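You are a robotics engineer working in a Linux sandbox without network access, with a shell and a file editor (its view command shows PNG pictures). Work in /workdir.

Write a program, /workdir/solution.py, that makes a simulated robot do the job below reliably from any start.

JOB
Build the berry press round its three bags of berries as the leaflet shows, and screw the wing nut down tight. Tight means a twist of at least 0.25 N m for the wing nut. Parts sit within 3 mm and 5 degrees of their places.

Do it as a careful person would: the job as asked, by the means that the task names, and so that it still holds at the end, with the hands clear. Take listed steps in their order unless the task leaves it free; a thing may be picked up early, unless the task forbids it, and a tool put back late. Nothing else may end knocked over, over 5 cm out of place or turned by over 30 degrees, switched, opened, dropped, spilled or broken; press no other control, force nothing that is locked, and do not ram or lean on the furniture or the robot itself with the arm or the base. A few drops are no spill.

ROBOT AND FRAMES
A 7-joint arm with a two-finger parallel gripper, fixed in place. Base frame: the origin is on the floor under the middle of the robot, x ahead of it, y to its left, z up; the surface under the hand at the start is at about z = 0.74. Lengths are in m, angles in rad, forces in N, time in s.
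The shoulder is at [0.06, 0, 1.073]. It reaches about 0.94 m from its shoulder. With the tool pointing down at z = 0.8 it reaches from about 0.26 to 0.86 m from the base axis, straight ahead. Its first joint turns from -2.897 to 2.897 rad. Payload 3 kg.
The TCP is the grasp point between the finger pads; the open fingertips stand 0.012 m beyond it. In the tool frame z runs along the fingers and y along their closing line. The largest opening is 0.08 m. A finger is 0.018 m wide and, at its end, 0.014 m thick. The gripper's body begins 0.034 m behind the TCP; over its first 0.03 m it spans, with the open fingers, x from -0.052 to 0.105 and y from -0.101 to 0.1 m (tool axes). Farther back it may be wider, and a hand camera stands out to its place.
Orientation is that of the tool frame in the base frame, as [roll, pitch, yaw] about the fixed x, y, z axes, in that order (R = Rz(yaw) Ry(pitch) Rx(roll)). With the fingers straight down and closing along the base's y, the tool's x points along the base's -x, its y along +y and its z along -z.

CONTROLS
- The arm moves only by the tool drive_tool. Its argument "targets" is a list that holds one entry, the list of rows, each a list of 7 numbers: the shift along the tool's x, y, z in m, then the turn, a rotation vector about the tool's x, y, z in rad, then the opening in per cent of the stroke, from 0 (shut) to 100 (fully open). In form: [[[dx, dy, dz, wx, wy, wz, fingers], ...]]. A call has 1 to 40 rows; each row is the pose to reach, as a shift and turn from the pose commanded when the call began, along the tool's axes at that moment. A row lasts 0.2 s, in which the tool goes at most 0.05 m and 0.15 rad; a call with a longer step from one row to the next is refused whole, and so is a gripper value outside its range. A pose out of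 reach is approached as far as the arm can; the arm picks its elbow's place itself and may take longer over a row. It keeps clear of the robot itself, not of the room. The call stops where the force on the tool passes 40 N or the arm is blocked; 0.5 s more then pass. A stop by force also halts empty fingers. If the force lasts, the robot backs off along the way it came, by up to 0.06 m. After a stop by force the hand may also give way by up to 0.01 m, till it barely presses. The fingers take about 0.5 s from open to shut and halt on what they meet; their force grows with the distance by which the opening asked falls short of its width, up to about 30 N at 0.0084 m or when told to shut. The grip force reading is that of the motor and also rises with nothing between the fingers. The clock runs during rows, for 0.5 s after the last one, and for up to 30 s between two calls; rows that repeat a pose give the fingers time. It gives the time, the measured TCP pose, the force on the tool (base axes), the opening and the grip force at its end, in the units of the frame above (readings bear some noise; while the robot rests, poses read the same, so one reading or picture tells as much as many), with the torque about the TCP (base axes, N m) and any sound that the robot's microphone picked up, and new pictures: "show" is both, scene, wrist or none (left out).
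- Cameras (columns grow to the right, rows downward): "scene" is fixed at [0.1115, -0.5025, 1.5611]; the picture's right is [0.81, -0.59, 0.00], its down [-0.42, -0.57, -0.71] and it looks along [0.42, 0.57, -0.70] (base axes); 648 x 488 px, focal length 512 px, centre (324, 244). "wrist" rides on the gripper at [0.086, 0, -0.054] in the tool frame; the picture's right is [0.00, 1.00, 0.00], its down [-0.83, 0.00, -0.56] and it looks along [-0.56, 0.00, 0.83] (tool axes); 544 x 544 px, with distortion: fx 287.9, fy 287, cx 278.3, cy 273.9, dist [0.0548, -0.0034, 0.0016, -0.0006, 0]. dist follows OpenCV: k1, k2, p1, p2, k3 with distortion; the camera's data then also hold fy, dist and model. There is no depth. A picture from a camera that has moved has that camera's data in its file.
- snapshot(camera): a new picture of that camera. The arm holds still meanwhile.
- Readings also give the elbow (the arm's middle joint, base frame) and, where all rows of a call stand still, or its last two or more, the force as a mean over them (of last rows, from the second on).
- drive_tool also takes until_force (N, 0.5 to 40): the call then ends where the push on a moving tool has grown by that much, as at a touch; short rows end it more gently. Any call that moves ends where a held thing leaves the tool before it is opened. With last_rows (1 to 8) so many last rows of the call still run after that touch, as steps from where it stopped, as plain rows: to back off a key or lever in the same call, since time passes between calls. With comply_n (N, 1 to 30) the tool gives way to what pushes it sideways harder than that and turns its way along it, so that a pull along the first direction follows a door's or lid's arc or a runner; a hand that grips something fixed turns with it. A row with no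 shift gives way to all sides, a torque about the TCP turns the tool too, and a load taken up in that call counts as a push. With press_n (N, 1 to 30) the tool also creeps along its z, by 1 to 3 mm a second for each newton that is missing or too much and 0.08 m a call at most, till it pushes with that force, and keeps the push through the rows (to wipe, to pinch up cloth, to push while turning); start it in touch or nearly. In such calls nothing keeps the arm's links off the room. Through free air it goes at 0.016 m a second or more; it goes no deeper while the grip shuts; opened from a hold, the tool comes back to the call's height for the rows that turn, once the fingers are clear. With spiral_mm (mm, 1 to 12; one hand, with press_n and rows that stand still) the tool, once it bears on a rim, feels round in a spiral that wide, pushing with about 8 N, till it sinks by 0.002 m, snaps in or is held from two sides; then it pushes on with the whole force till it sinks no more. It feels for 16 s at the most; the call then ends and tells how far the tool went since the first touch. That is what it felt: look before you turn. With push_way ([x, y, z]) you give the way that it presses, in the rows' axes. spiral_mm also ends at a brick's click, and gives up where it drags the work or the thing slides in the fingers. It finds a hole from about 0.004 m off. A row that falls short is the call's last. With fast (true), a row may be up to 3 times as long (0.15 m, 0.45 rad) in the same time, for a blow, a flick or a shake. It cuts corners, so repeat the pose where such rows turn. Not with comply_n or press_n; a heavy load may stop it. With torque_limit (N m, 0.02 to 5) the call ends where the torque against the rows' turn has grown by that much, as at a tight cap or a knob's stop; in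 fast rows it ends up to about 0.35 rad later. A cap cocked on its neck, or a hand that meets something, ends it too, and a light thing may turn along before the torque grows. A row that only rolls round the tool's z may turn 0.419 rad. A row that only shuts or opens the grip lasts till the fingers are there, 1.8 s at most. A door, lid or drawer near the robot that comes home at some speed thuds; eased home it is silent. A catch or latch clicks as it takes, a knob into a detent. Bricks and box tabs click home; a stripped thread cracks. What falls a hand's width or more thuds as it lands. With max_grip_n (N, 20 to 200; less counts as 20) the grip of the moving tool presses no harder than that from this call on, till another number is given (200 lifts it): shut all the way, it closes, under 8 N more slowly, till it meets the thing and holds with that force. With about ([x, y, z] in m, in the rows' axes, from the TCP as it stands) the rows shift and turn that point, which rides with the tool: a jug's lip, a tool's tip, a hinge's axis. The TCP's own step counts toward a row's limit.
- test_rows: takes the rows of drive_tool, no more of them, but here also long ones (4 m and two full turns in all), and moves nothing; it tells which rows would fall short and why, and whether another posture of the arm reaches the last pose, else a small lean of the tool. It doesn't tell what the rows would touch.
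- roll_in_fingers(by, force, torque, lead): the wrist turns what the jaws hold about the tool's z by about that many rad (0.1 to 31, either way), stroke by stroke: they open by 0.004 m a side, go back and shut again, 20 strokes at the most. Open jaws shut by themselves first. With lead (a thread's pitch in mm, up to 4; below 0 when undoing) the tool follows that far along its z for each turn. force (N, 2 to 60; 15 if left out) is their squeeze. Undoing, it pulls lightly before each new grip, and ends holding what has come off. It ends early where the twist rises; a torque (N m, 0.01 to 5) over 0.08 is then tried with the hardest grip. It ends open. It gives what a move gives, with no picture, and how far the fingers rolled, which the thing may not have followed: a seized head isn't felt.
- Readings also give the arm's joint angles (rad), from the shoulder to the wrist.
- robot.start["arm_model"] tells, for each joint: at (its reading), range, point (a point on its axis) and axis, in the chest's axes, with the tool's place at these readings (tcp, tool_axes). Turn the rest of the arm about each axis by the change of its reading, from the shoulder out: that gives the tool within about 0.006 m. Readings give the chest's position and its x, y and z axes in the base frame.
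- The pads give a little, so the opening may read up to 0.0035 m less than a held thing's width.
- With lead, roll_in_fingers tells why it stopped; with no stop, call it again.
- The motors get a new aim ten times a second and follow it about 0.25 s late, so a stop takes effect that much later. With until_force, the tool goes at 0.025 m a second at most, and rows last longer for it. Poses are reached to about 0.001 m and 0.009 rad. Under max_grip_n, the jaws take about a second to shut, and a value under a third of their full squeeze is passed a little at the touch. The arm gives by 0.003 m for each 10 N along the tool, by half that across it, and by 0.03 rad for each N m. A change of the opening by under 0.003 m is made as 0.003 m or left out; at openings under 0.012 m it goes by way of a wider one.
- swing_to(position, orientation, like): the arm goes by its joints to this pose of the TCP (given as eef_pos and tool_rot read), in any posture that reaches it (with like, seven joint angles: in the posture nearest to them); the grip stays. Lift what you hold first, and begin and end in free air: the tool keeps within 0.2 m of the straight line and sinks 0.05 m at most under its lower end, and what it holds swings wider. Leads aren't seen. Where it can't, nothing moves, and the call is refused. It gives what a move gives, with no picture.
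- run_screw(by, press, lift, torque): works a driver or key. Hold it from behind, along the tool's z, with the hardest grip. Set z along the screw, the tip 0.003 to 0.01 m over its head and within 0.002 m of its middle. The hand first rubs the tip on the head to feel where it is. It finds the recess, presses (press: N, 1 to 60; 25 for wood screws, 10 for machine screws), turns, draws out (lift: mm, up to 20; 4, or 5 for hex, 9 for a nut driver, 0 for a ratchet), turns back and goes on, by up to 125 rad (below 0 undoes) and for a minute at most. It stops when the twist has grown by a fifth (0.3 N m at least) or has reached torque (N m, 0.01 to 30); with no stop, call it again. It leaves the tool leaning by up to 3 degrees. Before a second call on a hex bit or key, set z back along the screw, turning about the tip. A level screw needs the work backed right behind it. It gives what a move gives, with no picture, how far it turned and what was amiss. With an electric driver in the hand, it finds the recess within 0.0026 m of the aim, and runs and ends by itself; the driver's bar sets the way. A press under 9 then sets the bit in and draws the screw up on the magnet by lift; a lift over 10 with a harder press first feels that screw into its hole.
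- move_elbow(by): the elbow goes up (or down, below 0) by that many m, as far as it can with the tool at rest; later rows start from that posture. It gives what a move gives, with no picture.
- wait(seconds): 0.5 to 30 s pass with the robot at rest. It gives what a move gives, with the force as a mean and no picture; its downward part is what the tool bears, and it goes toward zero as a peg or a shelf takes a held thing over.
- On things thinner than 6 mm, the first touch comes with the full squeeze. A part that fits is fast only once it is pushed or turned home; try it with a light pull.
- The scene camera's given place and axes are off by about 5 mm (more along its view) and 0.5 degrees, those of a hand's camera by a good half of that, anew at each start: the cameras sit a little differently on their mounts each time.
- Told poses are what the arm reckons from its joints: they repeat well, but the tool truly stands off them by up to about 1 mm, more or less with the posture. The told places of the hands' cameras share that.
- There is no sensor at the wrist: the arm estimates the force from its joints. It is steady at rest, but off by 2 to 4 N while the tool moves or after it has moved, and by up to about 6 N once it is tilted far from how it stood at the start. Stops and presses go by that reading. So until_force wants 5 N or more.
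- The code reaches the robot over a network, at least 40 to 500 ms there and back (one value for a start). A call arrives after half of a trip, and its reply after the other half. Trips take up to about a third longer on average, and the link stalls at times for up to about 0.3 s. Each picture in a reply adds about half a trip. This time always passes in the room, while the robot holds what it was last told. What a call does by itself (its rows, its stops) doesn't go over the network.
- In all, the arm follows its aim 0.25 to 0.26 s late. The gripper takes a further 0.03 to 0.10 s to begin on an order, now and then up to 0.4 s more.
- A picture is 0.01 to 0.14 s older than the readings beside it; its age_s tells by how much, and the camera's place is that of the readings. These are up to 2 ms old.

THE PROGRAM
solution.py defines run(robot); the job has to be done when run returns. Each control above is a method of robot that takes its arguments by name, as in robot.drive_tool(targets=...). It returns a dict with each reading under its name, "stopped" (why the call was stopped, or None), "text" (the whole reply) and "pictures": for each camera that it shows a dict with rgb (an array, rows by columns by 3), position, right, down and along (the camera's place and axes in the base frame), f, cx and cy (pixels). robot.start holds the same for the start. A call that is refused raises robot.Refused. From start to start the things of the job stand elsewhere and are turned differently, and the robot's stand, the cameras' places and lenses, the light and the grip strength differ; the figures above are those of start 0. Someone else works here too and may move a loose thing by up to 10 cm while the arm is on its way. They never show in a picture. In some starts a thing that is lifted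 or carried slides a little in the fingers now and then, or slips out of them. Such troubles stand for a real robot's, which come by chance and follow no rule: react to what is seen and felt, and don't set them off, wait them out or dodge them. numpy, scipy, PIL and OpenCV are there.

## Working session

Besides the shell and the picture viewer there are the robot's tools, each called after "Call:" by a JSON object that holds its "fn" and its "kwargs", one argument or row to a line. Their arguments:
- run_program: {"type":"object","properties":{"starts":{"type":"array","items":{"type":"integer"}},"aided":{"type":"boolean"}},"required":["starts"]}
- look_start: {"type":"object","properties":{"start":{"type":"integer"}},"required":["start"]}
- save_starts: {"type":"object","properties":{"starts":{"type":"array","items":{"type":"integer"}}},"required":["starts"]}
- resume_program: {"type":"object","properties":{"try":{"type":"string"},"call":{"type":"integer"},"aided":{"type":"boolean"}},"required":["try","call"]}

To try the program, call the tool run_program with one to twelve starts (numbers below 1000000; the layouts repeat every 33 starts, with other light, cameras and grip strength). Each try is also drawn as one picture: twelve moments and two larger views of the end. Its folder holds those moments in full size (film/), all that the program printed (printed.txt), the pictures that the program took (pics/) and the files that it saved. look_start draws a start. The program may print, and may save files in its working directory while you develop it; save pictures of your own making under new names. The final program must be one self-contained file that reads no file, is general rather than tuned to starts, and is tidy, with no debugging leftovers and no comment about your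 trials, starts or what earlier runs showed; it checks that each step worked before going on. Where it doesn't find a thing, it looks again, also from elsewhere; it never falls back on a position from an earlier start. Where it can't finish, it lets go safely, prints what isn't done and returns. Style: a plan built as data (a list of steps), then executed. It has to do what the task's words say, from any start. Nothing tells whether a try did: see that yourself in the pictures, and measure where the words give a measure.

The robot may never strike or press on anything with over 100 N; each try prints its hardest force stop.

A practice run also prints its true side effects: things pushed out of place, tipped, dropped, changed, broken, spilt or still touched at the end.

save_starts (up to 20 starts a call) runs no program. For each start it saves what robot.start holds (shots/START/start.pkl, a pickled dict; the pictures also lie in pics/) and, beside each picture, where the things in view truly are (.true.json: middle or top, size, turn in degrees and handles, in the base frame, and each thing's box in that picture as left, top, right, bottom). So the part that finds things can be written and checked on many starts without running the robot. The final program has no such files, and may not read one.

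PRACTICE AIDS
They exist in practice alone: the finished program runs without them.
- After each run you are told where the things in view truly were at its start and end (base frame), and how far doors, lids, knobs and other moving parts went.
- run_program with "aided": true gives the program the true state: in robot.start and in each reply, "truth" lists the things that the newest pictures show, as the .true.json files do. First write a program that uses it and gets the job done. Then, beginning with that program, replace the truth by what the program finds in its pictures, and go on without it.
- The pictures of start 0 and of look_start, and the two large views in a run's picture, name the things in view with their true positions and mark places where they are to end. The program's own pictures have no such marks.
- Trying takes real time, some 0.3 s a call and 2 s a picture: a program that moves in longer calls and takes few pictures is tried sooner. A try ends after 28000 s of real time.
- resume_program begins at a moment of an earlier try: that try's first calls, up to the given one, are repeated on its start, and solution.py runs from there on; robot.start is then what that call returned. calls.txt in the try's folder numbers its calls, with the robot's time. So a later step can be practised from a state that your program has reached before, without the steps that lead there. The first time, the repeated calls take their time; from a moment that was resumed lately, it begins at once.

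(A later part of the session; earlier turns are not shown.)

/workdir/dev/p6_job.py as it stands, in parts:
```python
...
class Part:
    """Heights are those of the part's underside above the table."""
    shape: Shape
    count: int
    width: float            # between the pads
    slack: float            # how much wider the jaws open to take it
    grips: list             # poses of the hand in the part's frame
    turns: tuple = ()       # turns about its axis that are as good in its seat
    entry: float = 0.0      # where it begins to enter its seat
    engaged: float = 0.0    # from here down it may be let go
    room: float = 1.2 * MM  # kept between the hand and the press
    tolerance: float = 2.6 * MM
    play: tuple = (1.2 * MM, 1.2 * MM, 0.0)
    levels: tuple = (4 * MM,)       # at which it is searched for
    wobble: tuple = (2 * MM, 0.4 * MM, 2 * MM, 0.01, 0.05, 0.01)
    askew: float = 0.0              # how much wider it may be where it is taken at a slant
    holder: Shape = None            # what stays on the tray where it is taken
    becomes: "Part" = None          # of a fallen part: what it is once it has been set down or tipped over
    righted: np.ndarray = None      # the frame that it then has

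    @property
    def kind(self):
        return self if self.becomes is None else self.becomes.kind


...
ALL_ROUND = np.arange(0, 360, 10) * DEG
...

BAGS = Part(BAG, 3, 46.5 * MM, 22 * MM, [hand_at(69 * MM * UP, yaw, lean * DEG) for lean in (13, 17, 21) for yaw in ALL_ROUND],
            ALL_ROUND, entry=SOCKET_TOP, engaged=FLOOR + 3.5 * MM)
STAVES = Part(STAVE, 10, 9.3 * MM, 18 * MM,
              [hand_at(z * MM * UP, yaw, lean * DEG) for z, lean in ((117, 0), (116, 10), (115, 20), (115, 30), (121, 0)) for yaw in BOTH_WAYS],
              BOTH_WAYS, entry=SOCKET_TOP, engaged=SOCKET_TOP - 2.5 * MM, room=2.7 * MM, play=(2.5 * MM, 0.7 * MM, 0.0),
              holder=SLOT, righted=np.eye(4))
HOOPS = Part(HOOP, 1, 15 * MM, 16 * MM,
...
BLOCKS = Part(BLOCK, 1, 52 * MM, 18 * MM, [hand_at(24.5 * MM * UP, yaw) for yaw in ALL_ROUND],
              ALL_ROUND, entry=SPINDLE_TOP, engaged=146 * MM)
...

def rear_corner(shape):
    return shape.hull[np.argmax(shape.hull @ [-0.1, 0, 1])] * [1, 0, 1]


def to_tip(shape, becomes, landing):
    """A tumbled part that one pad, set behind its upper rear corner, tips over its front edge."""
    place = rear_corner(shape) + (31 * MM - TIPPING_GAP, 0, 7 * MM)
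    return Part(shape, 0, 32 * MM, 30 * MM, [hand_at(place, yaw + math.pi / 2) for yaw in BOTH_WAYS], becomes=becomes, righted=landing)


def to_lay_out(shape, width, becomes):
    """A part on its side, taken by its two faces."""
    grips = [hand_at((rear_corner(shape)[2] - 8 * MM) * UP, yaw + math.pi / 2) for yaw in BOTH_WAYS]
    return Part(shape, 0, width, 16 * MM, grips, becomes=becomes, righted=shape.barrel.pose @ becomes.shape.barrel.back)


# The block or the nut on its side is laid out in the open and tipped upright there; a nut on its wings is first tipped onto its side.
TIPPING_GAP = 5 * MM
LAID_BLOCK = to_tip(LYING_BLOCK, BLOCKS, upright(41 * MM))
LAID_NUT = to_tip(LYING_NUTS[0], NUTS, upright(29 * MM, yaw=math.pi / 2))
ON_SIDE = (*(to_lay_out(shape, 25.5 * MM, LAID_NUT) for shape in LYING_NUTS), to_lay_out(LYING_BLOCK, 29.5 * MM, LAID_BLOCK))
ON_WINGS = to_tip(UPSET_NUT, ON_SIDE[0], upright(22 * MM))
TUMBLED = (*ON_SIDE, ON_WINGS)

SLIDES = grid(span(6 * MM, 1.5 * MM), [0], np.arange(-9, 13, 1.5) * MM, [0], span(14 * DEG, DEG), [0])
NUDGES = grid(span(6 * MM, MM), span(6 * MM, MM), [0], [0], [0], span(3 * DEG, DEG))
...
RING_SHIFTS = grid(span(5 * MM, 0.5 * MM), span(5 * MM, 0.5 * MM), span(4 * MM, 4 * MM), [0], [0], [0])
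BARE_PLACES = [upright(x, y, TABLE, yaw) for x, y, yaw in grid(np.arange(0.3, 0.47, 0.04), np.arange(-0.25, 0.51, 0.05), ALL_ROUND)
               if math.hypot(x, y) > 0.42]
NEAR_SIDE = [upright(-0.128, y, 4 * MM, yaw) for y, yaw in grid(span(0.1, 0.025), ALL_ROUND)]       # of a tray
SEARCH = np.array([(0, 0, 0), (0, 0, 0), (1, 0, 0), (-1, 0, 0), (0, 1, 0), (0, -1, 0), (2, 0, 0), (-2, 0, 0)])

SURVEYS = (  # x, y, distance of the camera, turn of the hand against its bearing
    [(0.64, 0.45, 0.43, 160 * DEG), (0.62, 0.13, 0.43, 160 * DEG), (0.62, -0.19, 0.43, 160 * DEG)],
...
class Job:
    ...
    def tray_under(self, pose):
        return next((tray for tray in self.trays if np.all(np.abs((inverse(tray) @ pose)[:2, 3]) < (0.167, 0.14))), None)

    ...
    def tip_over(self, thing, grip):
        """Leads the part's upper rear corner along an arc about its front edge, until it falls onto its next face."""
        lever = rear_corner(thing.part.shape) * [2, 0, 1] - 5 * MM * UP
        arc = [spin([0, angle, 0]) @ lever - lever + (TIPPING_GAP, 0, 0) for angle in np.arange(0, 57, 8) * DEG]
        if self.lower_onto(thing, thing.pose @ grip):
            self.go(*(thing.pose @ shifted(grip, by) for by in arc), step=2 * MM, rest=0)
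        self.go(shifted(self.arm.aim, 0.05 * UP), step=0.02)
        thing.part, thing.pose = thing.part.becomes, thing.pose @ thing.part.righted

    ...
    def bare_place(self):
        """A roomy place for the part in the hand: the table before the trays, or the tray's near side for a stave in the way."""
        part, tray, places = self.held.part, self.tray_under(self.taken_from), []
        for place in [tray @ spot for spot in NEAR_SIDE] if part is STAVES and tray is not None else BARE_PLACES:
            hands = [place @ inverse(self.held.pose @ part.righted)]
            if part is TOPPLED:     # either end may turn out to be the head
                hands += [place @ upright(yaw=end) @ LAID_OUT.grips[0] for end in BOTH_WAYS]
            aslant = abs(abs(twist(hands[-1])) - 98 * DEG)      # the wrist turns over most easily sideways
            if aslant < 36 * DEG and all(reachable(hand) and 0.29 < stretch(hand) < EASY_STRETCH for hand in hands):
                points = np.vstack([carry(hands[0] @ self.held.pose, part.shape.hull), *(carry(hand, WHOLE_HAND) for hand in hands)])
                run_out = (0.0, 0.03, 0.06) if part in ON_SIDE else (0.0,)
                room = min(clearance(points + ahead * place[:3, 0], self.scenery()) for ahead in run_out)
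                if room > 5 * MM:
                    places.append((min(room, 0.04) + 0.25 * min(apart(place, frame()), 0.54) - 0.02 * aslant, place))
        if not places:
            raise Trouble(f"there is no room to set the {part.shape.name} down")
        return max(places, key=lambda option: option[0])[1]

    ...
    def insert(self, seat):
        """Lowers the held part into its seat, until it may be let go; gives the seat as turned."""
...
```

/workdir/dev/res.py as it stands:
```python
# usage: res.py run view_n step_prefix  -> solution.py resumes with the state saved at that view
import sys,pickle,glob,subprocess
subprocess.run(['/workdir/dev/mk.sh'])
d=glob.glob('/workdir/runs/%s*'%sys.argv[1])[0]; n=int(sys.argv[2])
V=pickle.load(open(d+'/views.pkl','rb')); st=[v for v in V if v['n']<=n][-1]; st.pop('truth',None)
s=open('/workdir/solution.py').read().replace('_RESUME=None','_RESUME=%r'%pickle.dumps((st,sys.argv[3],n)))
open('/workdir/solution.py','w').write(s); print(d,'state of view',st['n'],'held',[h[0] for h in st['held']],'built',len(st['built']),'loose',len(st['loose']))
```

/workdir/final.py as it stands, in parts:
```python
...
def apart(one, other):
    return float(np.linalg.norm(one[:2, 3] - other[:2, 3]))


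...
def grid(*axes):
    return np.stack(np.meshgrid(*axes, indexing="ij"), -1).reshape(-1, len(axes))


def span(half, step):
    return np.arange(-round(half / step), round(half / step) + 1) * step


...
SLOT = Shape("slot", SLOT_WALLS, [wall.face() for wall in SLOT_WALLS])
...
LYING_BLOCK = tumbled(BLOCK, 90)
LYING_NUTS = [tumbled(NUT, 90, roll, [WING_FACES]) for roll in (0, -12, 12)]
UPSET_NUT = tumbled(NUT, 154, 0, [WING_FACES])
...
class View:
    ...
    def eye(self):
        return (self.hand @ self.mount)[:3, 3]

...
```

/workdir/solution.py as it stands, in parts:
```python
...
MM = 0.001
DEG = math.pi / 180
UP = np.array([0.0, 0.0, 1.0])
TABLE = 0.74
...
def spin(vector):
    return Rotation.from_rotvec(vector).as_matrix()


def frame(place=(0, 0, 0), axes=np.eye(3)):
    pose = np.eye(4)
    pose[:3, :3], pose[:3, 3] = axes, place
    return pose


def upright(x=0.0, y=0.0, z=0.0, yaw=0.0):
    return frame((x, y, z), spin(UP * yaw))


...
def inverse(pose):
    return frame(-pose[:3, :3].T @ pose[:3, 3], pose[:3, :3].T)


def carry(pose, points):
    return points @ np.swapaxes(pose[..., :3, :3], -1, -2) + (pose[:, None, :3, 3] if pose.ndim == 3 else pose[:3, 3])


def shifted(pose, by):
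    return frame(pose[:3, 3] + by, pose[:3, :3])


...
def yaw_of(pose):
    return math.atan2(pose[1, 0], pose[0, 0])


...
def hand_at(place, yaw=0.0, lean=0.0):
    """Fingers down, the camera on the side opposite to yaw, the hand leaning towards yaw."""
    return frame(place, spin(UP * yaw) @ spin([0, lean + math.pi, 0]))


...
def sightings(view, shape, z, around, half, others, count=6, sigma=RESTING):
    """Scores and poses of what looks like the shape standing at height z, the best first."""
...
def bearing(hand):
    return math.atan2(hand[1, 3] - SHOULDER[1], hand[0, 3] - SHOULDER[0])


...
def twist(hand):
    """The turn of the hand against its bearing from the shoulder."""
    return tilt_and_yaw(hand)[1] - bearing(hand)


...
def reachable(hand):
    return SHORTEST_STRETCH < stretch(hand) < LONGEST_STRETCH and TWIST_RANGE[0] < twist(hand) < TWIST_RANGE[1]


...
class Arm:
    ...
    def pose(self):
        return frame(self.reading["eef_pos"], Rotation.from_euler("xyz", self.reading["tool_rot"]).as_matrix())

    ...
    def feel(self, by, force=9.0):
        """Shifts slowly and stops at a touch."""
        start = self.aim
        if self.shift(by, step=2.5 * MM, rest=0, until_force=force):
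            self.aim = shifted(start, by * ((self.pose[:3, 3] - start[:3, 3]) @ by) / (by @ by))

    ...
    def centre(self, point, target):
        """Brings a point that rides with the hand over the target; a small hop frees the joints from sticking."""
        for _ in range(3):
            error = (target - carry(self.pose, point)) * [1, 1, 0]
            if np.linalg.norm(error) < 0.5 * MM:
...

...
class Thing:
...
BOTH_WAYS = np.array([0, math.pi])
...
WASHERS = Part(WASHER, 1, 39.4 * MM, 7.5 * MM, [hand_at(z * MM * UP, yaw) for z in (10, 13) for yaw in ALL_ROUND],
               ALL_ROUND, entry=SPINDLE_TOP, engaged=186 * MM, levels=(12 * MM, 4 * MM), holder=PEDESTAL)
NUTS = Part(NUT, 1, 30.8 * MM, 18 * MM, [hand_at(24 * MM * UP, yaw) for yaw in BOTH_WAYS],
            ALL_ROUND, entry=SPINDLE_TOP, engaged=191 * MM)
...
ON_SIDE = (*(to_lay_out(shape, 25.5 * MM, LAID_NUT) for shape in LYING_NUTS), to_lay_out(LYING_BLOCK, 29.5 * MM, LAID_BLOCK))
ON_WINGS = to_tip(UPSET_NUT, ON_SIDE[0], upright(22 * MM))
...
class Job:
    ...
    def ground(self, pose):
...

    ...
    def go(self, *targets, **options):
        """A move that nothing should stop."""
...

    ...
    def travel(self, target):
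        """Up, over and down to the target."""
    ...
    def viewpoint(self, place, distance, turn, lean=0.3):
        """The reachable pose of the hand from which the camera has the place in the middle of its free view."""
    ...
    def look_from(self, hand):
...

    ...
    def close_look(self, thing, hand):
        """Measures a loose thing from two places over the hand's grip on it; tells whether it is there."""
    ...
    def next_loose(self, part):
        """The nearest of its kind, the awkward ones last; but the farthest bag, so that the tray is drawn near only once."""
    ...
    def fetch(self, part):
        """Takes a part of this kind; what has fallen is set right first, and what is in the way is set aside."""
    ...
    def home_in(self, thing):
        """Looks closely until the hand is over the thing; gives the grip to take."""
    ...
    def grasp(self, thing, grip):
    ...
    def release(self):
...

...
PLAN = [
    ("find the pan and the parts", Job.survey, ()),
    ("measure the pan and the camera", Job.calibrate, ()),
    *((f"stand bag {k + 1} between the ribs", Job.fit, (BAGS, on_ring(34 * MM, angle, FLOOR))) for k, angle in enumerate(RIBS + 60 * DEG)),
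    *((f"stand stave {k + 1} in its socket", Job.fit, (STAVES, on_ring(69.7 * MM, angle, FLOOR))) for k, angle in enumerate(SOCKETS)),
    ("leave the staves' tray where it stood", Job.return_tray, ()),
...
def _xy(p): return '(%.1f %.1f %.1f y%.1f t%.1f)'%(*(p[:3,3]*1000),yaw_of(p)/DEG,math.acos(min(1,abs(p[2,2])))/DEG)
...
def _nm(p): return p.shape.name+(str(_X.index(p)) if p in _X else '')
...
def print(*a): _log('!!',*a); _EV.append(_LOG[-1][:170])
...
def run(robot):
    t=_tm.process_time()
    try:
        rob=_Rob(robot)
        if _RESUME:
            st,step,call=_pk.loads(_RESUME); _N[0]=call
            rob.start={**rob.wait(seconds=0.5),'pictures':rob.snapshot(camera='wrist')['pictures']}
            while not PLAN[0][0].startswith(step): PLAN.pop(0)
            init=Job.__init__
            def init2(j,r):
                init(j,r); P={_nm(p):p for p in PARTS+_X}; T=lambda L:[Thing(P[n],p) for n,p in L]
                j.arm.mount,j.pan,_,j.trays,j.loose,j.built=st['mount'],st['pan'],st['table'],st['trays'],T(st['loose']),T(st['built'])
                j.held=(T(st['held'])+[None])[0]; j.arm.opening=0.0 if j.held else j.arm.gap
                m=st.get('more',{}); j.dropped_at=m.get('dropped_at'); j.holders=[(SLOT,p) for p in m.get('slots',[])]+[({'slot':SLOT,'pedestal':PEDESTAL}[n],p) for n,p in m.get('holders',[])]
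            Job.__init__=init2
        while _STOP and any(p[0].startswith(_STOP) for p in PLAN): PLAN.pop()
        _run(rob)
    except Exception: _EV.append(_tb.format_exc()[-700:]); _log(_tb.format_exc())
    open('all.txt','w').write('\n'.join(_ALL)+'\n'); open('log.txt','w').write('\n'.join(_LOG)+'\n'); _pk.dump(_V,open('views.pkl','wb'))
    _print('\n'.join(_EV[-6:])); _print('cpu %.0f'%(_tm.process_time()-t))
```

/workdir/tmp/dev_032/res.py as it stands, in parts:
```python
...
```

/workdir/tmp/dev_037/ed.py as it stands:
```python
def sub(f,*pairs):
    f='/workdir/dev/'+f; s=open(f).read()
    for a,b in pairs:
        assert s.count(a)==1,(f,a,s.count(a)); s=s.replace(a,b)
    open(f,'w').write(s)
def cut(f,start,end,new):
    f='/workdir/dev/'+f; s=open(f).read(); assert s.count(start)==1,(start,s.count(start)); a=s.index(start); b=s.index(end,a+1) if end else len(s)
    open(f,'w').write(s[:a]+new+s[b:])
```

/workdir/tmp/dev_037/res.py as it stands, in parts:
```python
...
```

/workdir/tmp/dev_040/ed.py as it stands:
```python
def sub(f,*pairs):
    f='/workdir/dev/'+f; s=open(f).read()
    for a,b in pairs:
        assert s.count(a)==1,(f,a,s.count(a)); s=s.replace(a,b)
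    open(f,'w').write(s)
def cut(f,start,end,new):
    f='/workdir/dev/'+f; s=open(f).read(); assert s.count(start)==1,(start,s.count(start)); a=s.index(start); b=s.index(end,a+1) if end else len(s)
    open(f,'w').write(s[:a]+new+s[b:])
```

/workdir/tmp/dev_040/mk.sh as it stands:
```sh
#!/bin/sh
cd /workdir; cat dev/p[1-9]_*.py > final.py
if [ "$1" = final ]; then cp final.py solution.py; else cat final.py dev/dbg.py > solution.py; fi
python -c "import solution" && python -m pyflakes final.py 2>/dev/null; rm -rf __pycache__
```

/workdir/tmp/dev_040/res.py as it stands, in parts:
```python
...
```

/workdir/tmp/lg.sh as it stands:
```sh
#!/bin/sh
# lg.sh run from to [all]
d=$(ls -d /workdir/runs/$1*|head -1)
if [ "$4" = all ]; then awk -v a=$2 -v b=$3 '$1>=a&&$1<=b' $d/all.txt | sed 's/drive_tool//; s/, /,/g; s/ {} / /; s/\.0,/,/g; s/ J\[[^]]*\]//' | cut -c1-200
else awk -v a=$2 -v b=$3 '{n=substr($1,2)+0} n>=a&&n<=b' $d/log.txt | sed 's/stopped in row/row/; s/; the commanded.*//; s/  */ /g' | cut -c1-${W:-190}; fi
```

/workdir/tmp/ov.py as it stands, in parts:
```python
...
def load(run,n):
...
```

```bash
cd /workdir; W=200 tmp/lg.sh 043 370 420
```

```text
[379 0s] stop {'seconds': 0.5} [0.5498, -0.24, 0.8313] F [1.6, 1.4, 1.2] T [-0.22, 0.12, 0.04] gap 0.058 
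[380 796s] STEP put the washer on the block
[384 802s] tri washer 0.73 (534.8 -244.0 751.2 y0.0 t1.1)
[384 802s] tri washer 0.36 (546.3 -241.3 744.5 y-0.4 t9.7)
[384 802s] tri washer 0.85 (536.2 -243.0 747.8 y-0.2 t10.7)
[384 802s] tri washer 0.32 (545.8 -240.4 741.6 y-0.5 t7.7)
[384 802s] close True washer (536.2 -243.0 747.8 y-0.6 t10.7) hand (549.5 -239.9 831.0 y-50.0 t0.0)
[391 820s] track washer held 0.60 n 63 [ 1.3 0. -2.9] [ 0.5 -7.5 0. ]
[391 820s] held (-0.4 -0.1 9.5 y-139.7 t7.6)
[391 820s] track pan 0.88 n 175 [-0.2 0.8 -0. ] [ 0. -0. 0.1]
[393 825s] in (-0.6 0.1 4.4 y0.1 t0.2) F [1.2, -0.3, 0.3]
[396 829s] track pan 0.85 n 194 [-0. -0.1 -0. ] [ 0. 0. -0.]
[396 829s] track washer 0.89 n 57 [-0.3 0.1 -0.4] [ 0.2 0.2 -0. ]
[396 829s] STEP start the wing nut on the spindle
[400 837s] tri nut 0.76 (463.4 -223.8 743.1 y93.6 t1.2)
[400 837s] tri nut 0.12 (458.5 -241.9 736.6 y29.6 t3.8)
[400 837s] close True nut (463.8 -224.2 744.0 y93.2 t0.0) hand (464.8 -225.1 838.8 y-87.2 t0.1)
[406 850s] track nut held 0.59 n 118 [-0. 0.2 -0.1] [0.2 0.4 0.4]
[406 850s] held (0.1 0.1 24.2 y-179.6 t0.4)
[406 850s] track pan 0.83 n 146 [ 0.2 -0.4 -0. ] [-0. 0. 0.2]
[409 854s] stop {'until_force': 9.0} [0.609, 0.1512, 0.9523] F [1.0, -0.2, -0.5] T [0.02, 0.05, 0.1] gap 0.0302 row 9: touch
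[409 856s] in (0.1 0.1 10.2 y-0.0 t0.2) F [1.0, -0.2, -0.5]
[413 865s] track pan 0.82 n 183 [-0.4 0.3 0. ] [ 0. 0. -0.2]
[413 865s] track nut 0.88 n 145 [ 0.5 -0.2 -1.2] [-0.2 0.2 0.1]
[413 865s] STEP screw the wing nut down tight
[415 868s] track pan 0.84 n 165 [ 0.3 -0.4 -0. ] [-0. -0. -0.1]
[415 868s] track nut 0.78 n 145 [ 0.1 0.3 -0.8] [ 0.2 -0.3 0.3]
```

```bash
cd /workdir; export OMP_NUM_THREADS=1; tmp/lg.sh 042 394 402 all;  tmp/lg.sh 042 449 456 all; python tmp/ov.py 042 tmp/o.png 395 404r 450 458r
```

```text
394 831.4  n8 last[-0.2,-45,30,-0,-0,0,77.5] -> [295.2,438.2,848.5] rpy[0,-0.1,160.1] F[-0.1,1.9,1.1] T[-0.21,0.01,0.02] gap 0.0620 
396 835.2  n6 last[0.1,-0,58.9,-0,-0,-0.2,77.5] -> [296.2,438,790.3] rpy[0,-0.1,160.0] F[0.8,0.4,1.9] T[-0.01,0.2,0.0] gap 0.0620 
397 836.8  n4 last[-0.5,0.3,0,0,0,0,77.5] -> [295.4,437.8,790.1] rpy[0,-0.1,160.0] F[0.8,0.5,0.8] T[-0.14,0.13,-0.14] gap 0.0620 
398 838.6  n5 last[0,0,11.1,-0,0,-0,77.5] {'until_force': 10} -> [294.7,437.8,779.0] rpy[0,-0.1,160.1] F[1.1,0.6,0.8] T[-0.28,0.17,-0.06] gap 0.0620 
399 844.2  n24 last[0.5,38.5,-9.8,0,0,0,77.5] -> [282.9,401.5,788.4] rpy[0,-0.1,160.0] F[0.9,1.7,-0.3] T[-0.28,0.32,0.17] gap 0.0620 
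400 845.8  n4 last[-0,-0,-50,0,0,0,77.5] -> [282.3,401.3,838.4] rpy[0,-0.1,160.0] F[1.1,-0.3,-0.3] T[0.08,0.24,-0.04] gap 0.0620 
401 848.0  n7 last[-0,22.2,-25.4,0,-0,0,61.0] -> [274.5,380.5,864.0] rpy[0,-0.1,160.1] F[0.8,0.2,1.5] T[-0.27,0.25,-0.21] gap 0.0491 
449 1012.4  n7 last[0.1,-45,30,-0,0,-0.1,77.5] -> [304.3,462.9,849.0] rpy[0.1,0.1,159.7] F[1.6,0.7,1.4] T[-0.12,0.26,0.03] gap 0.0620 
451 1016.3  n6 last[0.7,0.1,58.7,0.4,-3.1,-0.3,77.5] -> [305,462.5,789.8] rpy[0.5,3.1,160.2] F[0.7,0.9,3.0] T[-0.22,0.18,0.13] gap 0.0620 
452 1018.0  n5 last[0.6,0.1,11.1,-0,0,-0,77.5] {'until_force': 10} -> [305.4,462.2,778.8] rpy[0.5,3.1,160.2] F[1.8,0.1,3.5] T[-0.14,0.24,-0.04] gap 0.0620 
453 1023.6  n24 last[0,-38.8,-9.2,0,0,0,77.5] -> [318.5,498.9,788.5] rpy[0.5,3.1,160.2] F[0.1,-1,2.7] T[-0.13,0.12,-0.03] gap 0.0620 
454 1025.3  n4 last[-2.7,-0.4,-49.9,0,0,0,77.5] -> [318,498.7,838.6] rpy[0.5,3.1,160.2] F[-0.8,-0.1,-0.6] T[0,-0.08,-0.04] gap 0.0620 
455 1027.7  n8 last[-2.7,67.4,-25.3,0,0,0,61.0] -> [294,435.9,863.5] rpy[0.5,3.1,160.2] F[1,1,0.8] T[-0.2,0.22,-0.04] gap 0.0491 
```

View /workdir/tmp/o.png

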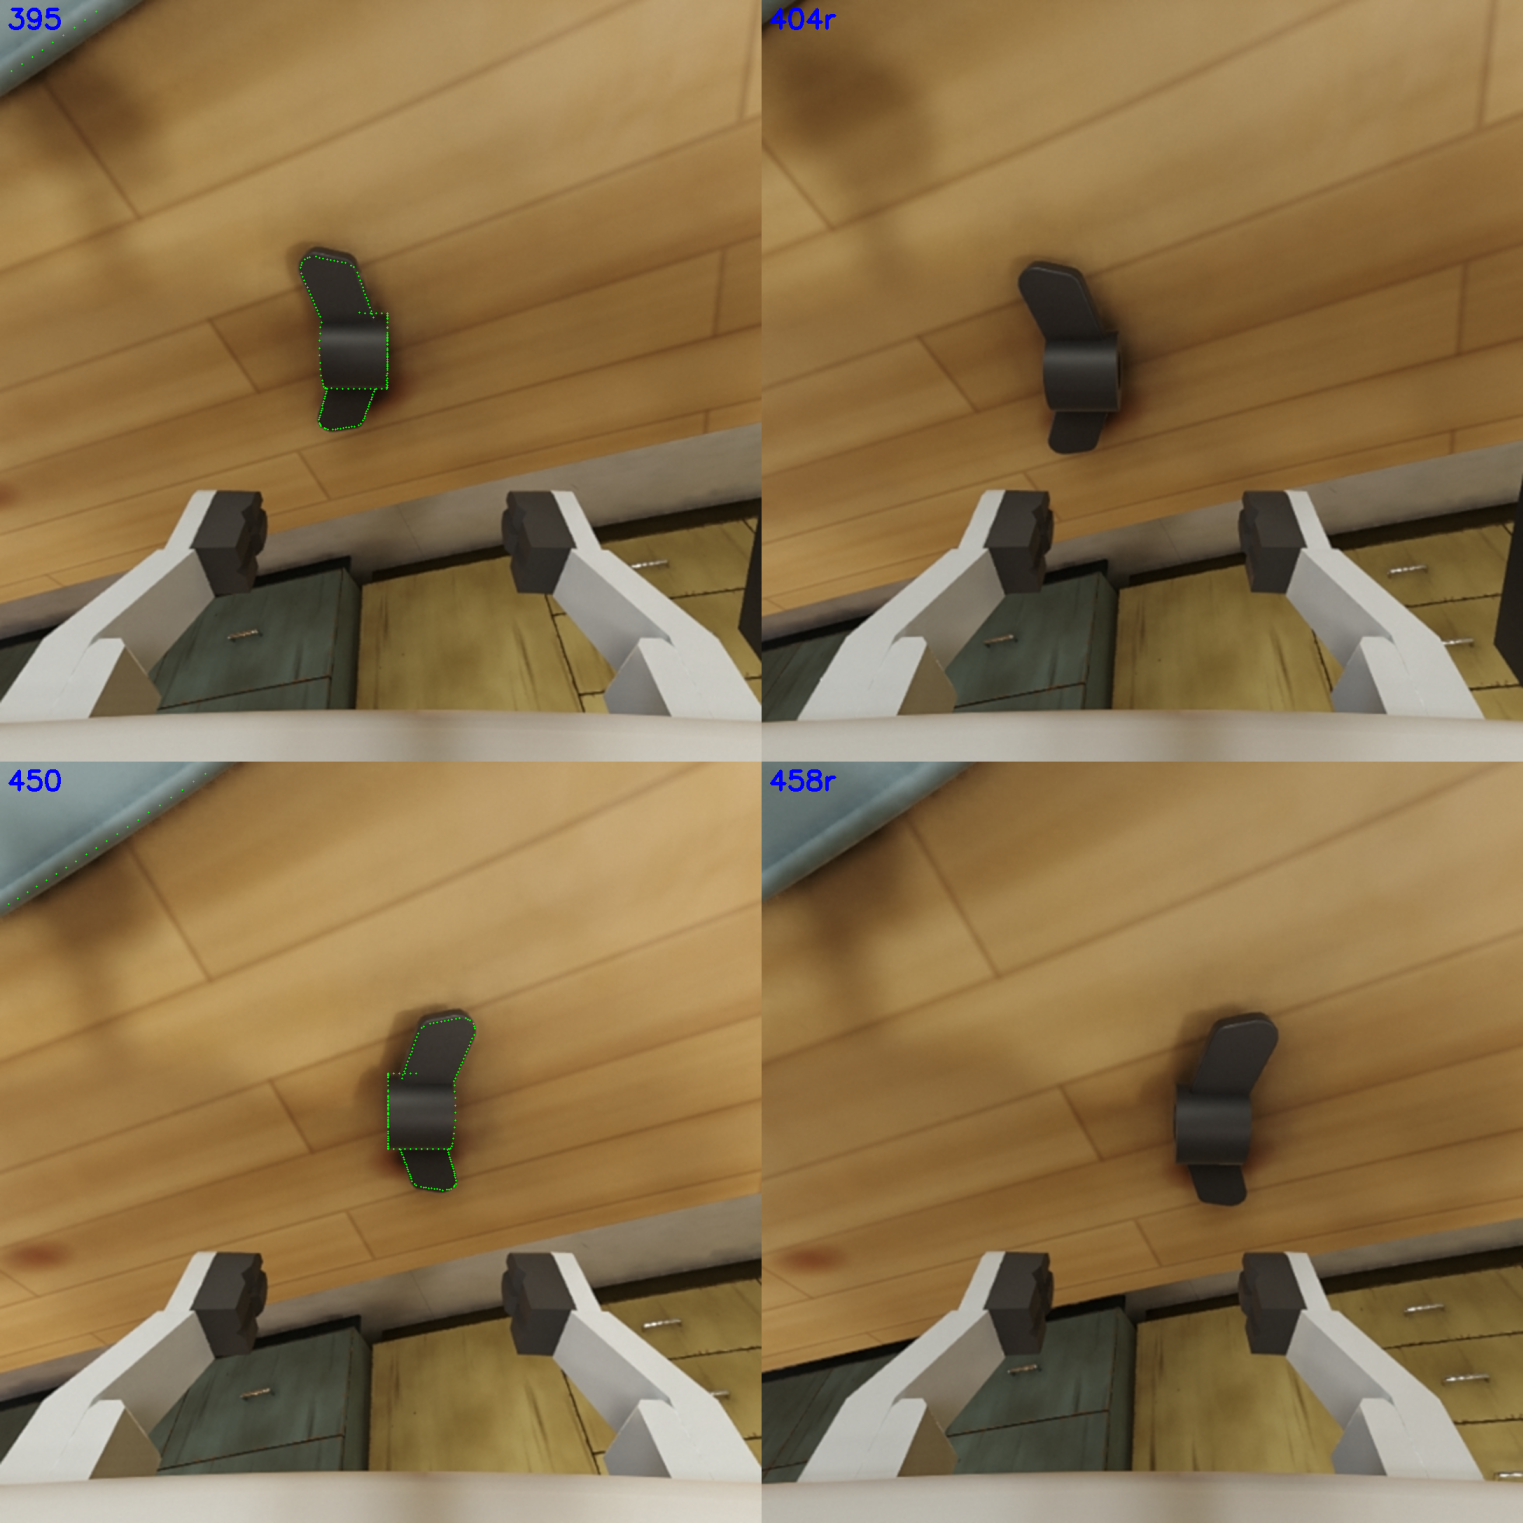

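```bash
cd /workdir; export OMP_NUM_THREADS=1; cat > tmp/exp_lib.py <<'E'

def _find(job,place,parts=None):
    v=job.look_from(job.viewpoint(place,0.22,90*DEG,0.0))
    g=job.ground(frame(place))
    f=[(s,Thing(p,q)) for p in (parts or (NUTS,*ON_SIDE[:3],ON_WINGS)) for s,q in sightings(v,p.shape,g,place,0.07,[],3)]
    s,t=max(f,key=lambda a:a[0]); job.loose=[t]
    ok=job.close_look(t,hand_at(t.pose[:3,3]+0.03*UP,bearing(t.pose)+90*DEG))
    print('found',_nm(t.part),'%.2f'%s,ok,_xy(t.pose))
    return t
def _level(t): return upright(*t.pose[:2,3],_JOB[0].ground(t.pose),yaw_of(t.pose))
def _pick(job,hands): return max(hands,key=lambda h:reachable(h)-0.01*abs(twist(h)-0.7))
def _arc(job,P,grip,lever,opening,gap=5*MM,top=57,step=2*MM):
    job.arm.opening=opening
    job.travel(shifted(P@grip,0.03*UP)); job.arm.centre(np.zeros(3),(P@grip)[:3,3]); job.go(P@grip,step=0.01)
    arc=[spin([0,a,0])@lever-lever+(gap,0,0) for a in np.arange(0,top,8)*DEG]
    job.go(*(P@shifted(grip,by) for by in arc),step=step,rest=0)
    job.go(shifted(job.arm.aim,0.05*UP),step=0.02)
def _knock(job,t):
    # upright nut -> on its side
    P=_level(t)@upright(yaw=math.pi/2)
    if P[0,0]<0: P=P@upright(yaw=math.pi)
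    g=inverse(P)@_pick(job,[P@hand_at((-0.016-0.009-0.004,0,0.022+0.012),y) for y in BOTH_WAYS])
    _arc(job,P,g,np.array([-0.032,0,0.022]),0.0,4*MM,top=66)
E
python dev/res.py 042_start136 395 'start the wing'; cat tmp/exp_lib.py >> solution.py; cat >> solution.py <<'E'
def _exp(job):
    place=np.array([.3,.45,TABLE])
    for v in ('side5','pad9','side8','wings30'):
        t=_find(job,place)
        if t.part is NUTS:
            _knock(job,t); t=_find(job,t.pose[:3,3])
            if t.part not in ON_SIDE: return
        P=_level(t); place=P[:3,3]
        if v.startswith('side'):
            d=int(v[4:])*MM
            g=inverse(P)@_pick(job,[P@hand_at((-0.013-0.009-0.005,0,0.032-d+0.012),y) for y in BOTH_WAYS])
            _arc(job,P,g,np.array([-0.026,0,0.032-d]),0.0)
        elif v.startswith('pad'):
            d=int(v[3:])*MM
            g=inverse(P)@_pick(job,[P@hand_at((0.013,0,0.032-d+0.012),y+math.pi/2) for y in BOTH_WAYS])
            _arc(job,P,g,np.array([-0.026,0,0.032-d]),0.062)
        else:
            le=30*DEG
            h=_pick(job,[P@hand_at((0,0,0),0,-le),P@hand_at((0,0,0),math.pi,le)]); g=inverse(P)@h
            corner=np.array([12*MM*math.sin(le)+9*MM*math.cos(le),0,-12*MM*math.cos(le)+9*MM*math.sin(le)])
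            g=shifted(g,np.array([-0.018-0.005,0,0.0105])-corner)
            _arc(job,P,g,np.array([-0.031,0,0.0105]),0.04,top=81)
        print('did',v)
    _find(job,place)
PLAN[:]=[("start the wing",_exp,())]
ATTEMPTS=1
E
sed -i 's/_EV\[-6:\]/_EV[-16:]/' solution.py
```

```text
/workdir/runs/042_start136 state of view 395 held [] built 17 loose 1
```

Call:
{"fn": "resume_program", "kwargs": {
  "try": "042_start136",
  "call": 395
}}

```text
start 136: the program ran to its end; ended at 984 s after 51 calls; force stops 0; side effects: none; picture: runs/044_start136/film.png
truly, at the start (base frame, m): berry press pan middle [0.585, 0.15, 0.837], turned -97.0 degrees; muslin berry bag middle [0.688, 0.556, 0.783], turned -85.0 degrees; muslin berry bag middle [0.695, 0.466, 0.783], turned -85.0 degrees; muslin berry bag middle [0.702, 0.376, 0.783], turned -85.0 degrees; press stave middle [0.508, 0.551, 0.801], turned -85.0 degrees; press stave middle [0.512, 0.501, 0.801], turned -85.0 degrees; press stave middle [0.516, 0.452, 0.801], turned -85.0 degrees; press stave middle [0.52, 0.402, 0.801], turned -85.0 degrees; press stave middle [0.524, 0.352, 0.801], turned -85.0 degrees; press stave middle [0.593, 0.558, 0.801], turned -85.0 degrees; press stave middle [0.597, 0.508, 0.801], turned -85.0 degrees; press stave middle [0.601, 0.458, 0.801], turned -85.0 degrees; press stave middle [0.605, 0.408, 0.801], turned -85.0 degrees; press stave middle [0.609, 0.359, 0.801], turned -85.0 degrees; basket hoop middle [0.638, -0.118, 0.754], turned -94.0 degrees; pressing board middle [0.48, -0.09, 0.758], turned -94.0 degrees
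truly, at the end (base frame, m): berry press pan middle [0.585, 0.15, 0.837], turned -97.0 degrees; muslin berry bag middle [0.635, 0.144, 0.815], turned 113.0 degrees; muslin berry bag middle [0.587, 0.18, 0.815], turned 38.0 degrees; press stave middle [0.629, 0.212, 0.833], turned -115.0 degrees; press stave middle [0.652, 0.101, 0.833], turned -43.0 degrees; press stave middle [0.571, 0.085, 0.833], turned -115.0 degrees; press stave middle [0.539, 0.114, 0.833], turned -152.0 degrees; press stave middle [0.531, 0.157, 0.833], turned -7.0 degrees; press stave middle [0.551, 0.194, 0.834], turned -43.0 degrees; press stave middle [0.587, 0.217, 0.833], turned -79.0 degrees; press stave middle [0.661, 0.182, 0.833], turned -151.0 degrees; press stave middle [0.67, 0.14, 0.833], turned -6.0 degrees; press stave middle [0.614, 0.08, 0.833], turned -79.0 degrees; basket hoop middle [0.601, 0.148, 0.884], turned -91.0 degrees; pressing board middle [0.601, 0.149, 0.868], turned -97.0 degrees; pressing block middle [0.601, 0.149, 0.897], turned -90.0 degrees
[403 848s] !! found lying nut6 0.72 True (299.9 449.9 740.0 y-109.9 t0.0)
[407 863s] !! did side5
[413 880s] !! found lying nut6 0.72 True (298.1 446.4 740.0 y-110.0 t0.0)
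[419 896s] !! did pad9
[425 912s] !! found lying nut6 0.71 True (295.1 436.6 740.0 y-109.9 t0.0)
[429 927s] !! did side8
[435 945s] !! found lying nut6 0.71 True (292.1 428.3 740.0 y-109.6 t0.0)
[439 963s] !! did wings30
[445 980s] !! found lying nut6 0.71 True (290.4 422.2 740.0 y-109.8 t0.0)
[446 984s] !! The press is built and the wing nut is tight.
cpu 45
```

```bash
cd /workdir; export OMP_NUM_THREADS=1; python dev/res.py 040_start136 364 'start the wing'; cat tmp/exp_lib.py >> solution.py; cat >> solution.py <<'E'
def _exp(job):
    place=np.array([.494,-.235,TABLE])
    for v in ('side16','side12','side8','side5'):
        t=_find(job,place)
        if t.part is NUTS:
            _knock(job,t); t=_find(job,t.pose[:3,3])
            if t.part not in ON_SIDE: return
        P=_level(t); place=P[:3,3]
        d=int(v[4:])*MM
        g=inverse(P)@_pick(job,[P@hand_at((-0.013-0.009-0.005,0,0.032-d+0.012),y) for y in BOTH_WAYS])
        _arc(job,P,g,np.array([-0.026,0,0.032-d]),0.0)
        print('did',v)
    _find(job,place)
PLAN[:]=[("start the wing",_exp,())]
ATTEMPTS=1
E
sed -i 's/_EV\[-6:\]/_EV[-16:]/' solution.py
```

```text
/workdir/runs/040_start136 state of view 364 held [] built 17 loose 1
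```

Call:
{"fn": "resume_program", "kwargs": {
  "try": "040_start136",
  "call": 364
}}

```text
start 136: the program ran to its end; ended at 955 s after 72 calls; force stops 0; side effects: none; picture: runs/045_start136/film.png
truly, at the start (base frame, m): berry press pan middle [0.585, 0.15, 0.837], turned -97.0 degrees; muslin berry bag middle [0.688, 0.556, 0.783], turned -85.0 degrees; muslin berry bag middle [0.695, 0.466, 0.783], turned -85.0 degrees; muslin berry bag middle [0.702, 0.376, 0.783], turned -85.0 degrees; press stave middle [0.508, 0.551, 0.801], turned -85.0 degrees; press stave middle [0.512, 0.501, 0.801], turned -85.0 degrees; press stave middle [0.516, 0.452, 0.801], turned -85.0 degrees; press stave middle [0.52, 0.402, 0.801], turned -85.0 degrees; press stave middle [0.524, 0.352, 0.801], turned -85.0 degrees; press stave middle [0.593, 0.558, 0.801], turned -85.0 degrees; press stave middle [0.597, 0.508, 0.801], turned -85.0 degrees; press stave middle [0.601, 0.458, 0.801], turned -85.0 degrees; press stave middle [0.605, 0.408, 0.801], turned -85.0 degrees; press stave middle [0.609, 0.359, 0.801], turned -85.0 degrees; basket hoop middle [0.638, -0.118, 0.754], turned -94.0 degrees; pressing board middle [0.48, -0.09, 0.758], turned -94.0 degrees
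truly, at the end (base frame, m): berry press pan middle [0.585, 0.15, 0.837], turned -97.0 degrees; muslin berry bag middle [0.58, 0.121, 0.815], turned -112.0 degrees; muslin berry bag middle [0.635, 0.144, 0.815], turned 113.0 degrees; muslin berry bag middle [0.587, 0.18, 0.815], turned 38.0 degrees; press stave middle [0.629, 0.212, 0.833], turned -115.0 degrees; press stave middle [0.652, 0.101, 0.833], turned -43.0 degrees; press stave middle [0.571, 0.085, 0.833], turned -115.0 degrees; press stave middle [0.539, 0.114, 0.833], turned -152.0 degrees; press stave middle [0.531, 0.157, 0.833], turned -7.0 degrees; press stave middle [0.551, 0.194, 0.834], turned -43.0 degrees; press stave middle [0.587, 0.217, 0.833], turned -79.0 degrees; press stave middle [0.661, 0.182, 0.833], turned -151.0 degrees; press stave middle [0.67, 0.14, 0.833], turned -6.0 degrees; press stave middle [0.614, 0.08, 0.833], turned -79.0 degrees; basket hoop middle [0.601, 0.148, 0.884], turned -91.0 degrees; pressing board middle [0.601, 0.149, 0.868], turned -97.0 degrees
[372 754s] !! found lying nut8 0.74 True (492.7 -237.4 744.5 y149.6 t9.5)
[376 769s] !! did side16
[382 786s] !! found lying nut8 0.80 True (485.7 -232.8 743.6 y149.7 t9.4)
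[386 802s] !! did side12
[392 819s] !! found nut 0.72 True (460.0 -214.6 744.0 y59.6 t0.0)
[402 850s] !! found lying nut6 0.66 True (485.6 -229.6 744.0 y149.6 t0.0)
[406 866s] !! did side8
[412 884s] !! found nut 0.75 True (460.8 -214.6 744.0 y59.2 t0.0)
[425 921s] !! found lying nut6 0.67 True (485.7 -229.7 744.0 y149.3 t0.0)
[429 936s] !! did side5
[435 953s] !! found nut 0.73 True (460.9 -214.8 744.0 y59.4 t0.0)
[436 955s] !! The press is built and the wing nut is tight.
cpu 58
```

```bash
cd /workdir; export OMP_NUM_THREADS=1; python - <<'E'
import sys; sys.path.insert(0,'dev')
from ed import *
cut('p6_job.py','def rear_corner(shape)','SLIDES = grid','''def rear_corner(shape):
    return shape.hull[np.argmax(shape.hull @ [-0.1, 0, 1])] * [1, 0, 1]


def to_tip(shape, becomes, landing):
    """A tumbled part that the shut fingertips, set behind its upper rear corner, tip over its front edge."""
    place = rear_corner(shape) + (-9 * MM - TIPPING_GAP, 0, 12 * MM - TIPPING_DEPTH)
    return Part(shape, 0, 0.0, 0.0, [hand_at(place, yaw) for yaw in BOTH_WAYS], becomes=becomes, righted=landing)


def to_lay_out(shape, width, becomes):
    """A part on its side, taken by its two faces."""
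    grips = [hand_at((rear_corner(shape)[2] - 8 * MM) * UP, yaw + math.pi / 2) for yaw in BOTH_WAYS]
    return Part(shape, 0, width, 16 * MM, grips, becomes=becomes, righted=shape.barrel.pose @ becomes.shape.barrel.back, spots=MIDDLE)


# The block or the nut on its side is laid out on a tray, where it does not slide, and is tipped upright there.
TIPPING_GAP, TIPPING_DEPTH = 5 * MM, 7 * MM
LAID_BLOCK = to_tip(LYING_BLOCK, BLOCKS, upright(41 * MM))
LAID_NUT = to_tip(LYING_NUTS[0], NUTS, upright(29 * MM, yaw=math.pi / 2))
ON_SIDE = (*(to_lay_out(shape, 25.5 * MM, LAID_NUT) for shape in LYING_NUTS), to_lay_out(LYING_BLOCK, 29.5 * MM, LAID_BLOCK))
ON_WINGS = to_tip(UPSET_NUT, ON_SIDE[0], upright(22 * MM))
TUMBLED = (*ON_SIDE, ON_WINGS)

''')
sub('p6_job.py',
('''BARE_PLACES = [upright(x, y, TABLE, yaw) for x, y, yaw in grid(np.arange(0.3, 0.47, 0.04), np.arange(-0.25, 0.51, 0.05), ALL_ROUND)
               if math.hypot(x, y) > 0.42]
NEAR_SIDE = [upright(-0.128, y, 4 * MM, yaw) for y, yaw in grid(span(0.1, 0.025), ALL_ROUND)]       # of a tray
''',''),
('''
BAGS = Part(''','''BARE_PLACES = [upright(x, y, TABLE, yaw) for x, y, yaw in grid(np.arange(0.3, 0.47, 0.04), np.arange(-0.25, 0.51, 0.05), ALL_ROUND)
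               if math.hypot(x, y) > 0.42]
NEAR_SIDE = [upright(-0.128, y, 4 * MM, yaw) for y, yaw in grid(span(0.1, 0.025), ALL_ROUND)]       # of a tray
MIDDLE = [upright(x, y, 4 * MM, yaw) for x, y, yaw in grid(span(0.06, 0.03), span(0.03, 0.03), ALL_ROUND)]

BAGS = Part('''),
("    righted: np.ndarray = None      # the frame that it then has\n","    righted: np.ndarray = None      # the frame that it then has\n    spots: list = None              # where on a tray it is set down, if not on the bare table\n"),
("holder=SLOT, righted=np.eye(4))","holder=SLOT, righted=np.eye(4), spots=NEAR_SIDE)"),
('''        """A roomy place for the part in the hand: the table before the trays, or the tray's near side for a stave in the way."""
        part, tray, places = self.held.part, self.tray_under(self.taken_from), []
        for place in [tray @ spot for spot in NEAR_SIDE] if part is STAVES and tray is not None else BARE_PLACES:
''','''        """A roomy place for the part in the hand: on the table before the trays, or on the nearest tray."""
        part, places = self.held.part, []
        tray = min(self.trays, key=lambda pose: apart(pose, self.taken_from), default=None)
        for place in [tray @ spot for spot in part.spots] if part.spots and tray is not None else BARE_PLACES:
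'''),
("* [2, 0, 1] - 5 * MM * UP","* [2, 0, 1] - TIPPING_DEPTH * UP"),
("np.arange(0, 57, 8) * DEG","np.arange(0, 65, 8) * DEG"),
)
E
python dev/res.py 040_start136 364 'start the wing'
```

```text
/workdir/runs/040_start136 state of view 364 held [] built 17 loose 1
```

Call:
{"fn": "resume_program", "kwargs": {
  "try": "040_start136",
  "call": 364
}}

```text
start 136: the program ran to its end; ended at 1080 s after 159 calls; force stops 0; side effects: none; picture: runs/046_start136/film.png
truly, at the start (base frame, m): berry press pan middle [0.585, 0.15, 0.837], turned -97.0 degrees; muslin berry bag middle [0.688, 0.556, 0.783], turned -85.0 degrees; muslin berry bag middle [0.695, 0.466, 0.783], turned -85.0 degrees; muslin berry bag middle [0.702, 0.376, 0.783], turned -85.0 degrees; press stave middle [0.508, 0.551, 0.801], turned -85.0 degrees; press stave middle [0.512, 0.501, 0.801], turned -85.0 degrees; press stave middle [0.516, 0.452, 0.801], turned -85.0 degrees; press stave middle [0.52, 0.402, 0.801], turned -85.0 degrees; press stave middle [0.524, 0.352, 0.801], turned -85.0 degrees; press stave middle [0.593, 0.558, 0.801], turned -85.0 degrees; press stave middle [0.597, 0.508, 0.801], turned -85.0 degrees; press stave middle [0.601, 0.458, 0.801], turned -85.0 degrees; press stave middle [0.605, 0.408, 0.801], turned -85.0 degrees; press stave middle [0.609, 0.359, 0.801], turned -85.0 degrees; basket hoop middle [0.638, -0.118, 0.754], turned -94.0 degrees; pressing board middle [0.48, -0.09, 0.758], turned -94.0 degrees
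truly, at the end (base frame, m): berry press pan middle [0.585, 0.15, 0.837], turned -97.0 degrees; muslin berry bag middle [0.58, 0.121, 0.815], turned -112.0 degrees; muslin berry bag middle [0.635, 0.144, 0.815], turned 113.0 degrees; muslin berry bag middle [0.587, 0.18, 0.815], turned 38.0 degrees; press stave middle [0.629, 0.212, 0.833], turned -115.0 degrees; press stave middle [0.652, 0.101, 0.833], turned -43.0 degrees; press stave middle [0.571, 0.085, 0.833], turned -115.0 degrees; press stave middle [0.539, 0.114, 0.833], turned -152.0 degrees; press stave middle [0.531, 0.157, 0.833], turned -7.0 degrees; press stave middle [0.551, 0.194, 0.834], turned -43.0 degrees; press stave middle [0.587, 0.217, 0.833], turned -79.0 degrees; press stave middle [0.661, 0.182, 0.833], turned -151.0 degrees; press stave middle [0.67, 0.14, 0.833], turned -7.0 degrees; press stave middle [0.614, 0.08, 0.833], turned -79.0 degrees; basket hoop middle [0.601, 0.148, 0.884], turned -91.0 degrees; pressing board middle [0.601, 0.149, 0.868], turned -97.0 degrees
[370 743s] !! start the wing nut on the spindle: the nut is not where it was seen
[523 1080s] !! The press is built and the wing nut is tight.
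cpu 57
```

```bash
cd /workdir; W=200 tmp/lg.sh 046 360 430 | grep -v "track"
```

```text
[365 0s] stop {'seconds': 0.5} [0.4672, -0.2275, 0.8379] F [1.5, 1.6, 0.8] T [-0.14, 0.26, -0.02] gap 0.0484 
[366 738s] STEP start the wing nut on the spindle
[370 743s] tri nut 0.19 (486.6 -241.7 750.9 y27.7 t0.7)
[370 743s] tri nut 0.11 (484.9 -248.7 744.5 y21.8 t0.7)
[370 743s] close False nut (467.3 -227.3 744.0 y86.0 t0.0) hand (467.6 -227.2 837.8 y-94.1 t0.0)
[370 743s] !! start the wing nut on the spindle: the nut is not where it was seen
[376 756s] stock True pan (600.5 148.0 740.0 y174.1 t0.0) trays ['(566.2 -159.2 740.0 y-3.9 t0.0)', '(590.1 457.5 740.0 y4.6 t0.0)'] ['lying nut7(495 -235 744)']
[380 795s] tri lying nut 0.63 (494.7 -233.3 744.4 y149.7 t11.1)
[380 795s] tri lying nut 0.73 (496.1 -231.7 744.7 y149.3 t13.4)
[380 795s] close True lying nut (496.1 -231.7 744.7 y149.3 t13.4) hand (495.5 -234.9 838.6 y-118.8 t0.1)
[389 814s] stop {'until_force': 7} [0.5637, -0.1904, 0.7686] F [0.6, 1.1, -1.5] T [-0.12, 0.08, 0.14] gap 0.0261 row 5: touch
[392 821s] stood (564.2 -189.1 744.0 y166.1 t0.0)
[396 828s] tri lying nut 0.73 (564.5 -188.9 743.2 y165.7 t1.5)
[396 828s] tri lying nut 0.29 (561.0 -194.0 743.2 y20.6 t3.0)
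[396 828s] close True lying nut (564.2 -188.3 744.0 y166.2 t0.0) hand (590.6 -195.0 850.9 y166.2 t0.1)
[403 846s] tipped nut (536.0 -181.3 744.0 y-103.8 t0.0)
[407 854s] tri nut 0.73 (536.4 -181.8 743.2 y76.4 t0.4)
[407 854s] tri nut 0.09 (530.5 -158.1 743.8 y102.4 t5.7)
[407 854s] close True nut (536.5 -181.4 744.0 y-103.7 t0.0) hand (536.2 -181.0 837.7 y76.2 t0.1)
[413 871s] held (0.9 0.2 23.7 y-179.9 t0.5)
[415 873s] stop {'until_force': 9.0} [0.6002, 0.1482, 0.9522] F [-0.4, 1.3, 0.3] T [-0.09, 0.0, 0.0] gap 0.0304 row 7: touch
[415 875s] in (0.1 0.2 10.5 y0.1 t0.1) F [-0.4, 1.3, 0.3]
[419 883s] STEP screw the wing nut down tight
```

```bash
cd /workdir; export OMP_NUM_THREADS=1; grep -n "STEP put the block" runs/040_start127/log.txt runs/040_start131/log.txt; python - <<'E'
import pickle
V=pickle.load(open('runs/040_start127/views.pkl','rb'))
print([(v['n'],len(v['built']),len(v['held']),len(v['loose'])) for v in V if 14<=len(v['built'])<=16])
E
```

```text
runs/040_start127/log.txt:201:[309 636s] STEP put the block on the board
runs/040_start131/log.txt:196:[298 621s] STEP put the block on the board
[(295, 14, 0, 4), (297, 14, 0, 4), (304, 14, 1, 3), (309, 14, 0, 3), (311, 15, 0, 3), (313, 15, 0, 3), (321, 15, 1, 2), (326, 15, 0, 2), (328, 16, 0, 2), (330, 16, 0, 2), (338, 16, 1, 1), (343, 16, 0, 1)]
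```

```bash
cd /workdir; export OMP_NUM_THREADS=1; python dev/res.py 040_start127 311 'put the block'; cat tmp/exp_lib.py >> solution.py; cat >> solution.py <<'E'
def _tray(job,t): return job.tray_under(t.pose)
def _side_block(job):
    t=job.next_loose(BLOCKS); job.home_in(t); home=t.pose; tray=_tray(job,t)
    yaw=bearing(home)+90*DEG
    job.grasp(t,inverse(t.pose)@hand_at(t.pose[:3,3]+0.022*UP,yaw,-15*DEG))
    at=carry(tray,np.array([0.0,0.0,0.004+0.034]))
    job.travel(hand_at(at+0.12*UP,yaw,0)); job.go(hand_at(at+0.06*UP,yaw,60*DEG)); job.go(hand_at(at+0.008*UP,yaw,60*DEG),step=0.02)
    job.arm.feel(-0.02*UP,7); job.release(); job.go(hand_at(at+0.15*UP,yaw,0))
    job.loose.append(Thing(BLOCKS,home))
def _flat_washer(job):
    job.fetch(WASHERS); home=job.taken_from; tray=job.tray_under(home)
    job.go(shifted(job.arm.aim,0.034*tray[:3,0])); job.go(shifted(job.arm.aim,-0.028*UP),step=0.01); job.release()
    job.loose.append(Thing(WASHERS,home))
def _upset(job):
    t=job.next_loose(NUTS); job.home_in(t); home=t.pose
    _knock(job,t); t=_find(job,t.pose[:3,3])
    P=_level(t)@upright(yaw=math.pi)
    g=inverse(P)@_pick(job,[P@hand_at((-0.013-0.009-0.005,0,0.026+0.012),y) for y in BOTH_WAYS])
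    _arc(job,P,g,np.array([-0.026,0,0.026]),0.0,top=65)
    job.loose=[Thing(NUTS,home)]
i=[p[0] for p in PLAN].index("put the block on the board")
PLAN[i:i+3]=[("put the block x",_side_block,()),PLAN[i],("x washer",_flat_washer,()),PLAN[i+1],("x nut",_upset,()),PLAN[i+2]]
ATTEMPTS=5
_STOP="screw the"
E
sed -i 's/_EV\[-6:\]/_EV[-16:]/' solution.py
```

```text
/workdir/runs/040_start127 state of view 311 held [] built 15 loose 3
```

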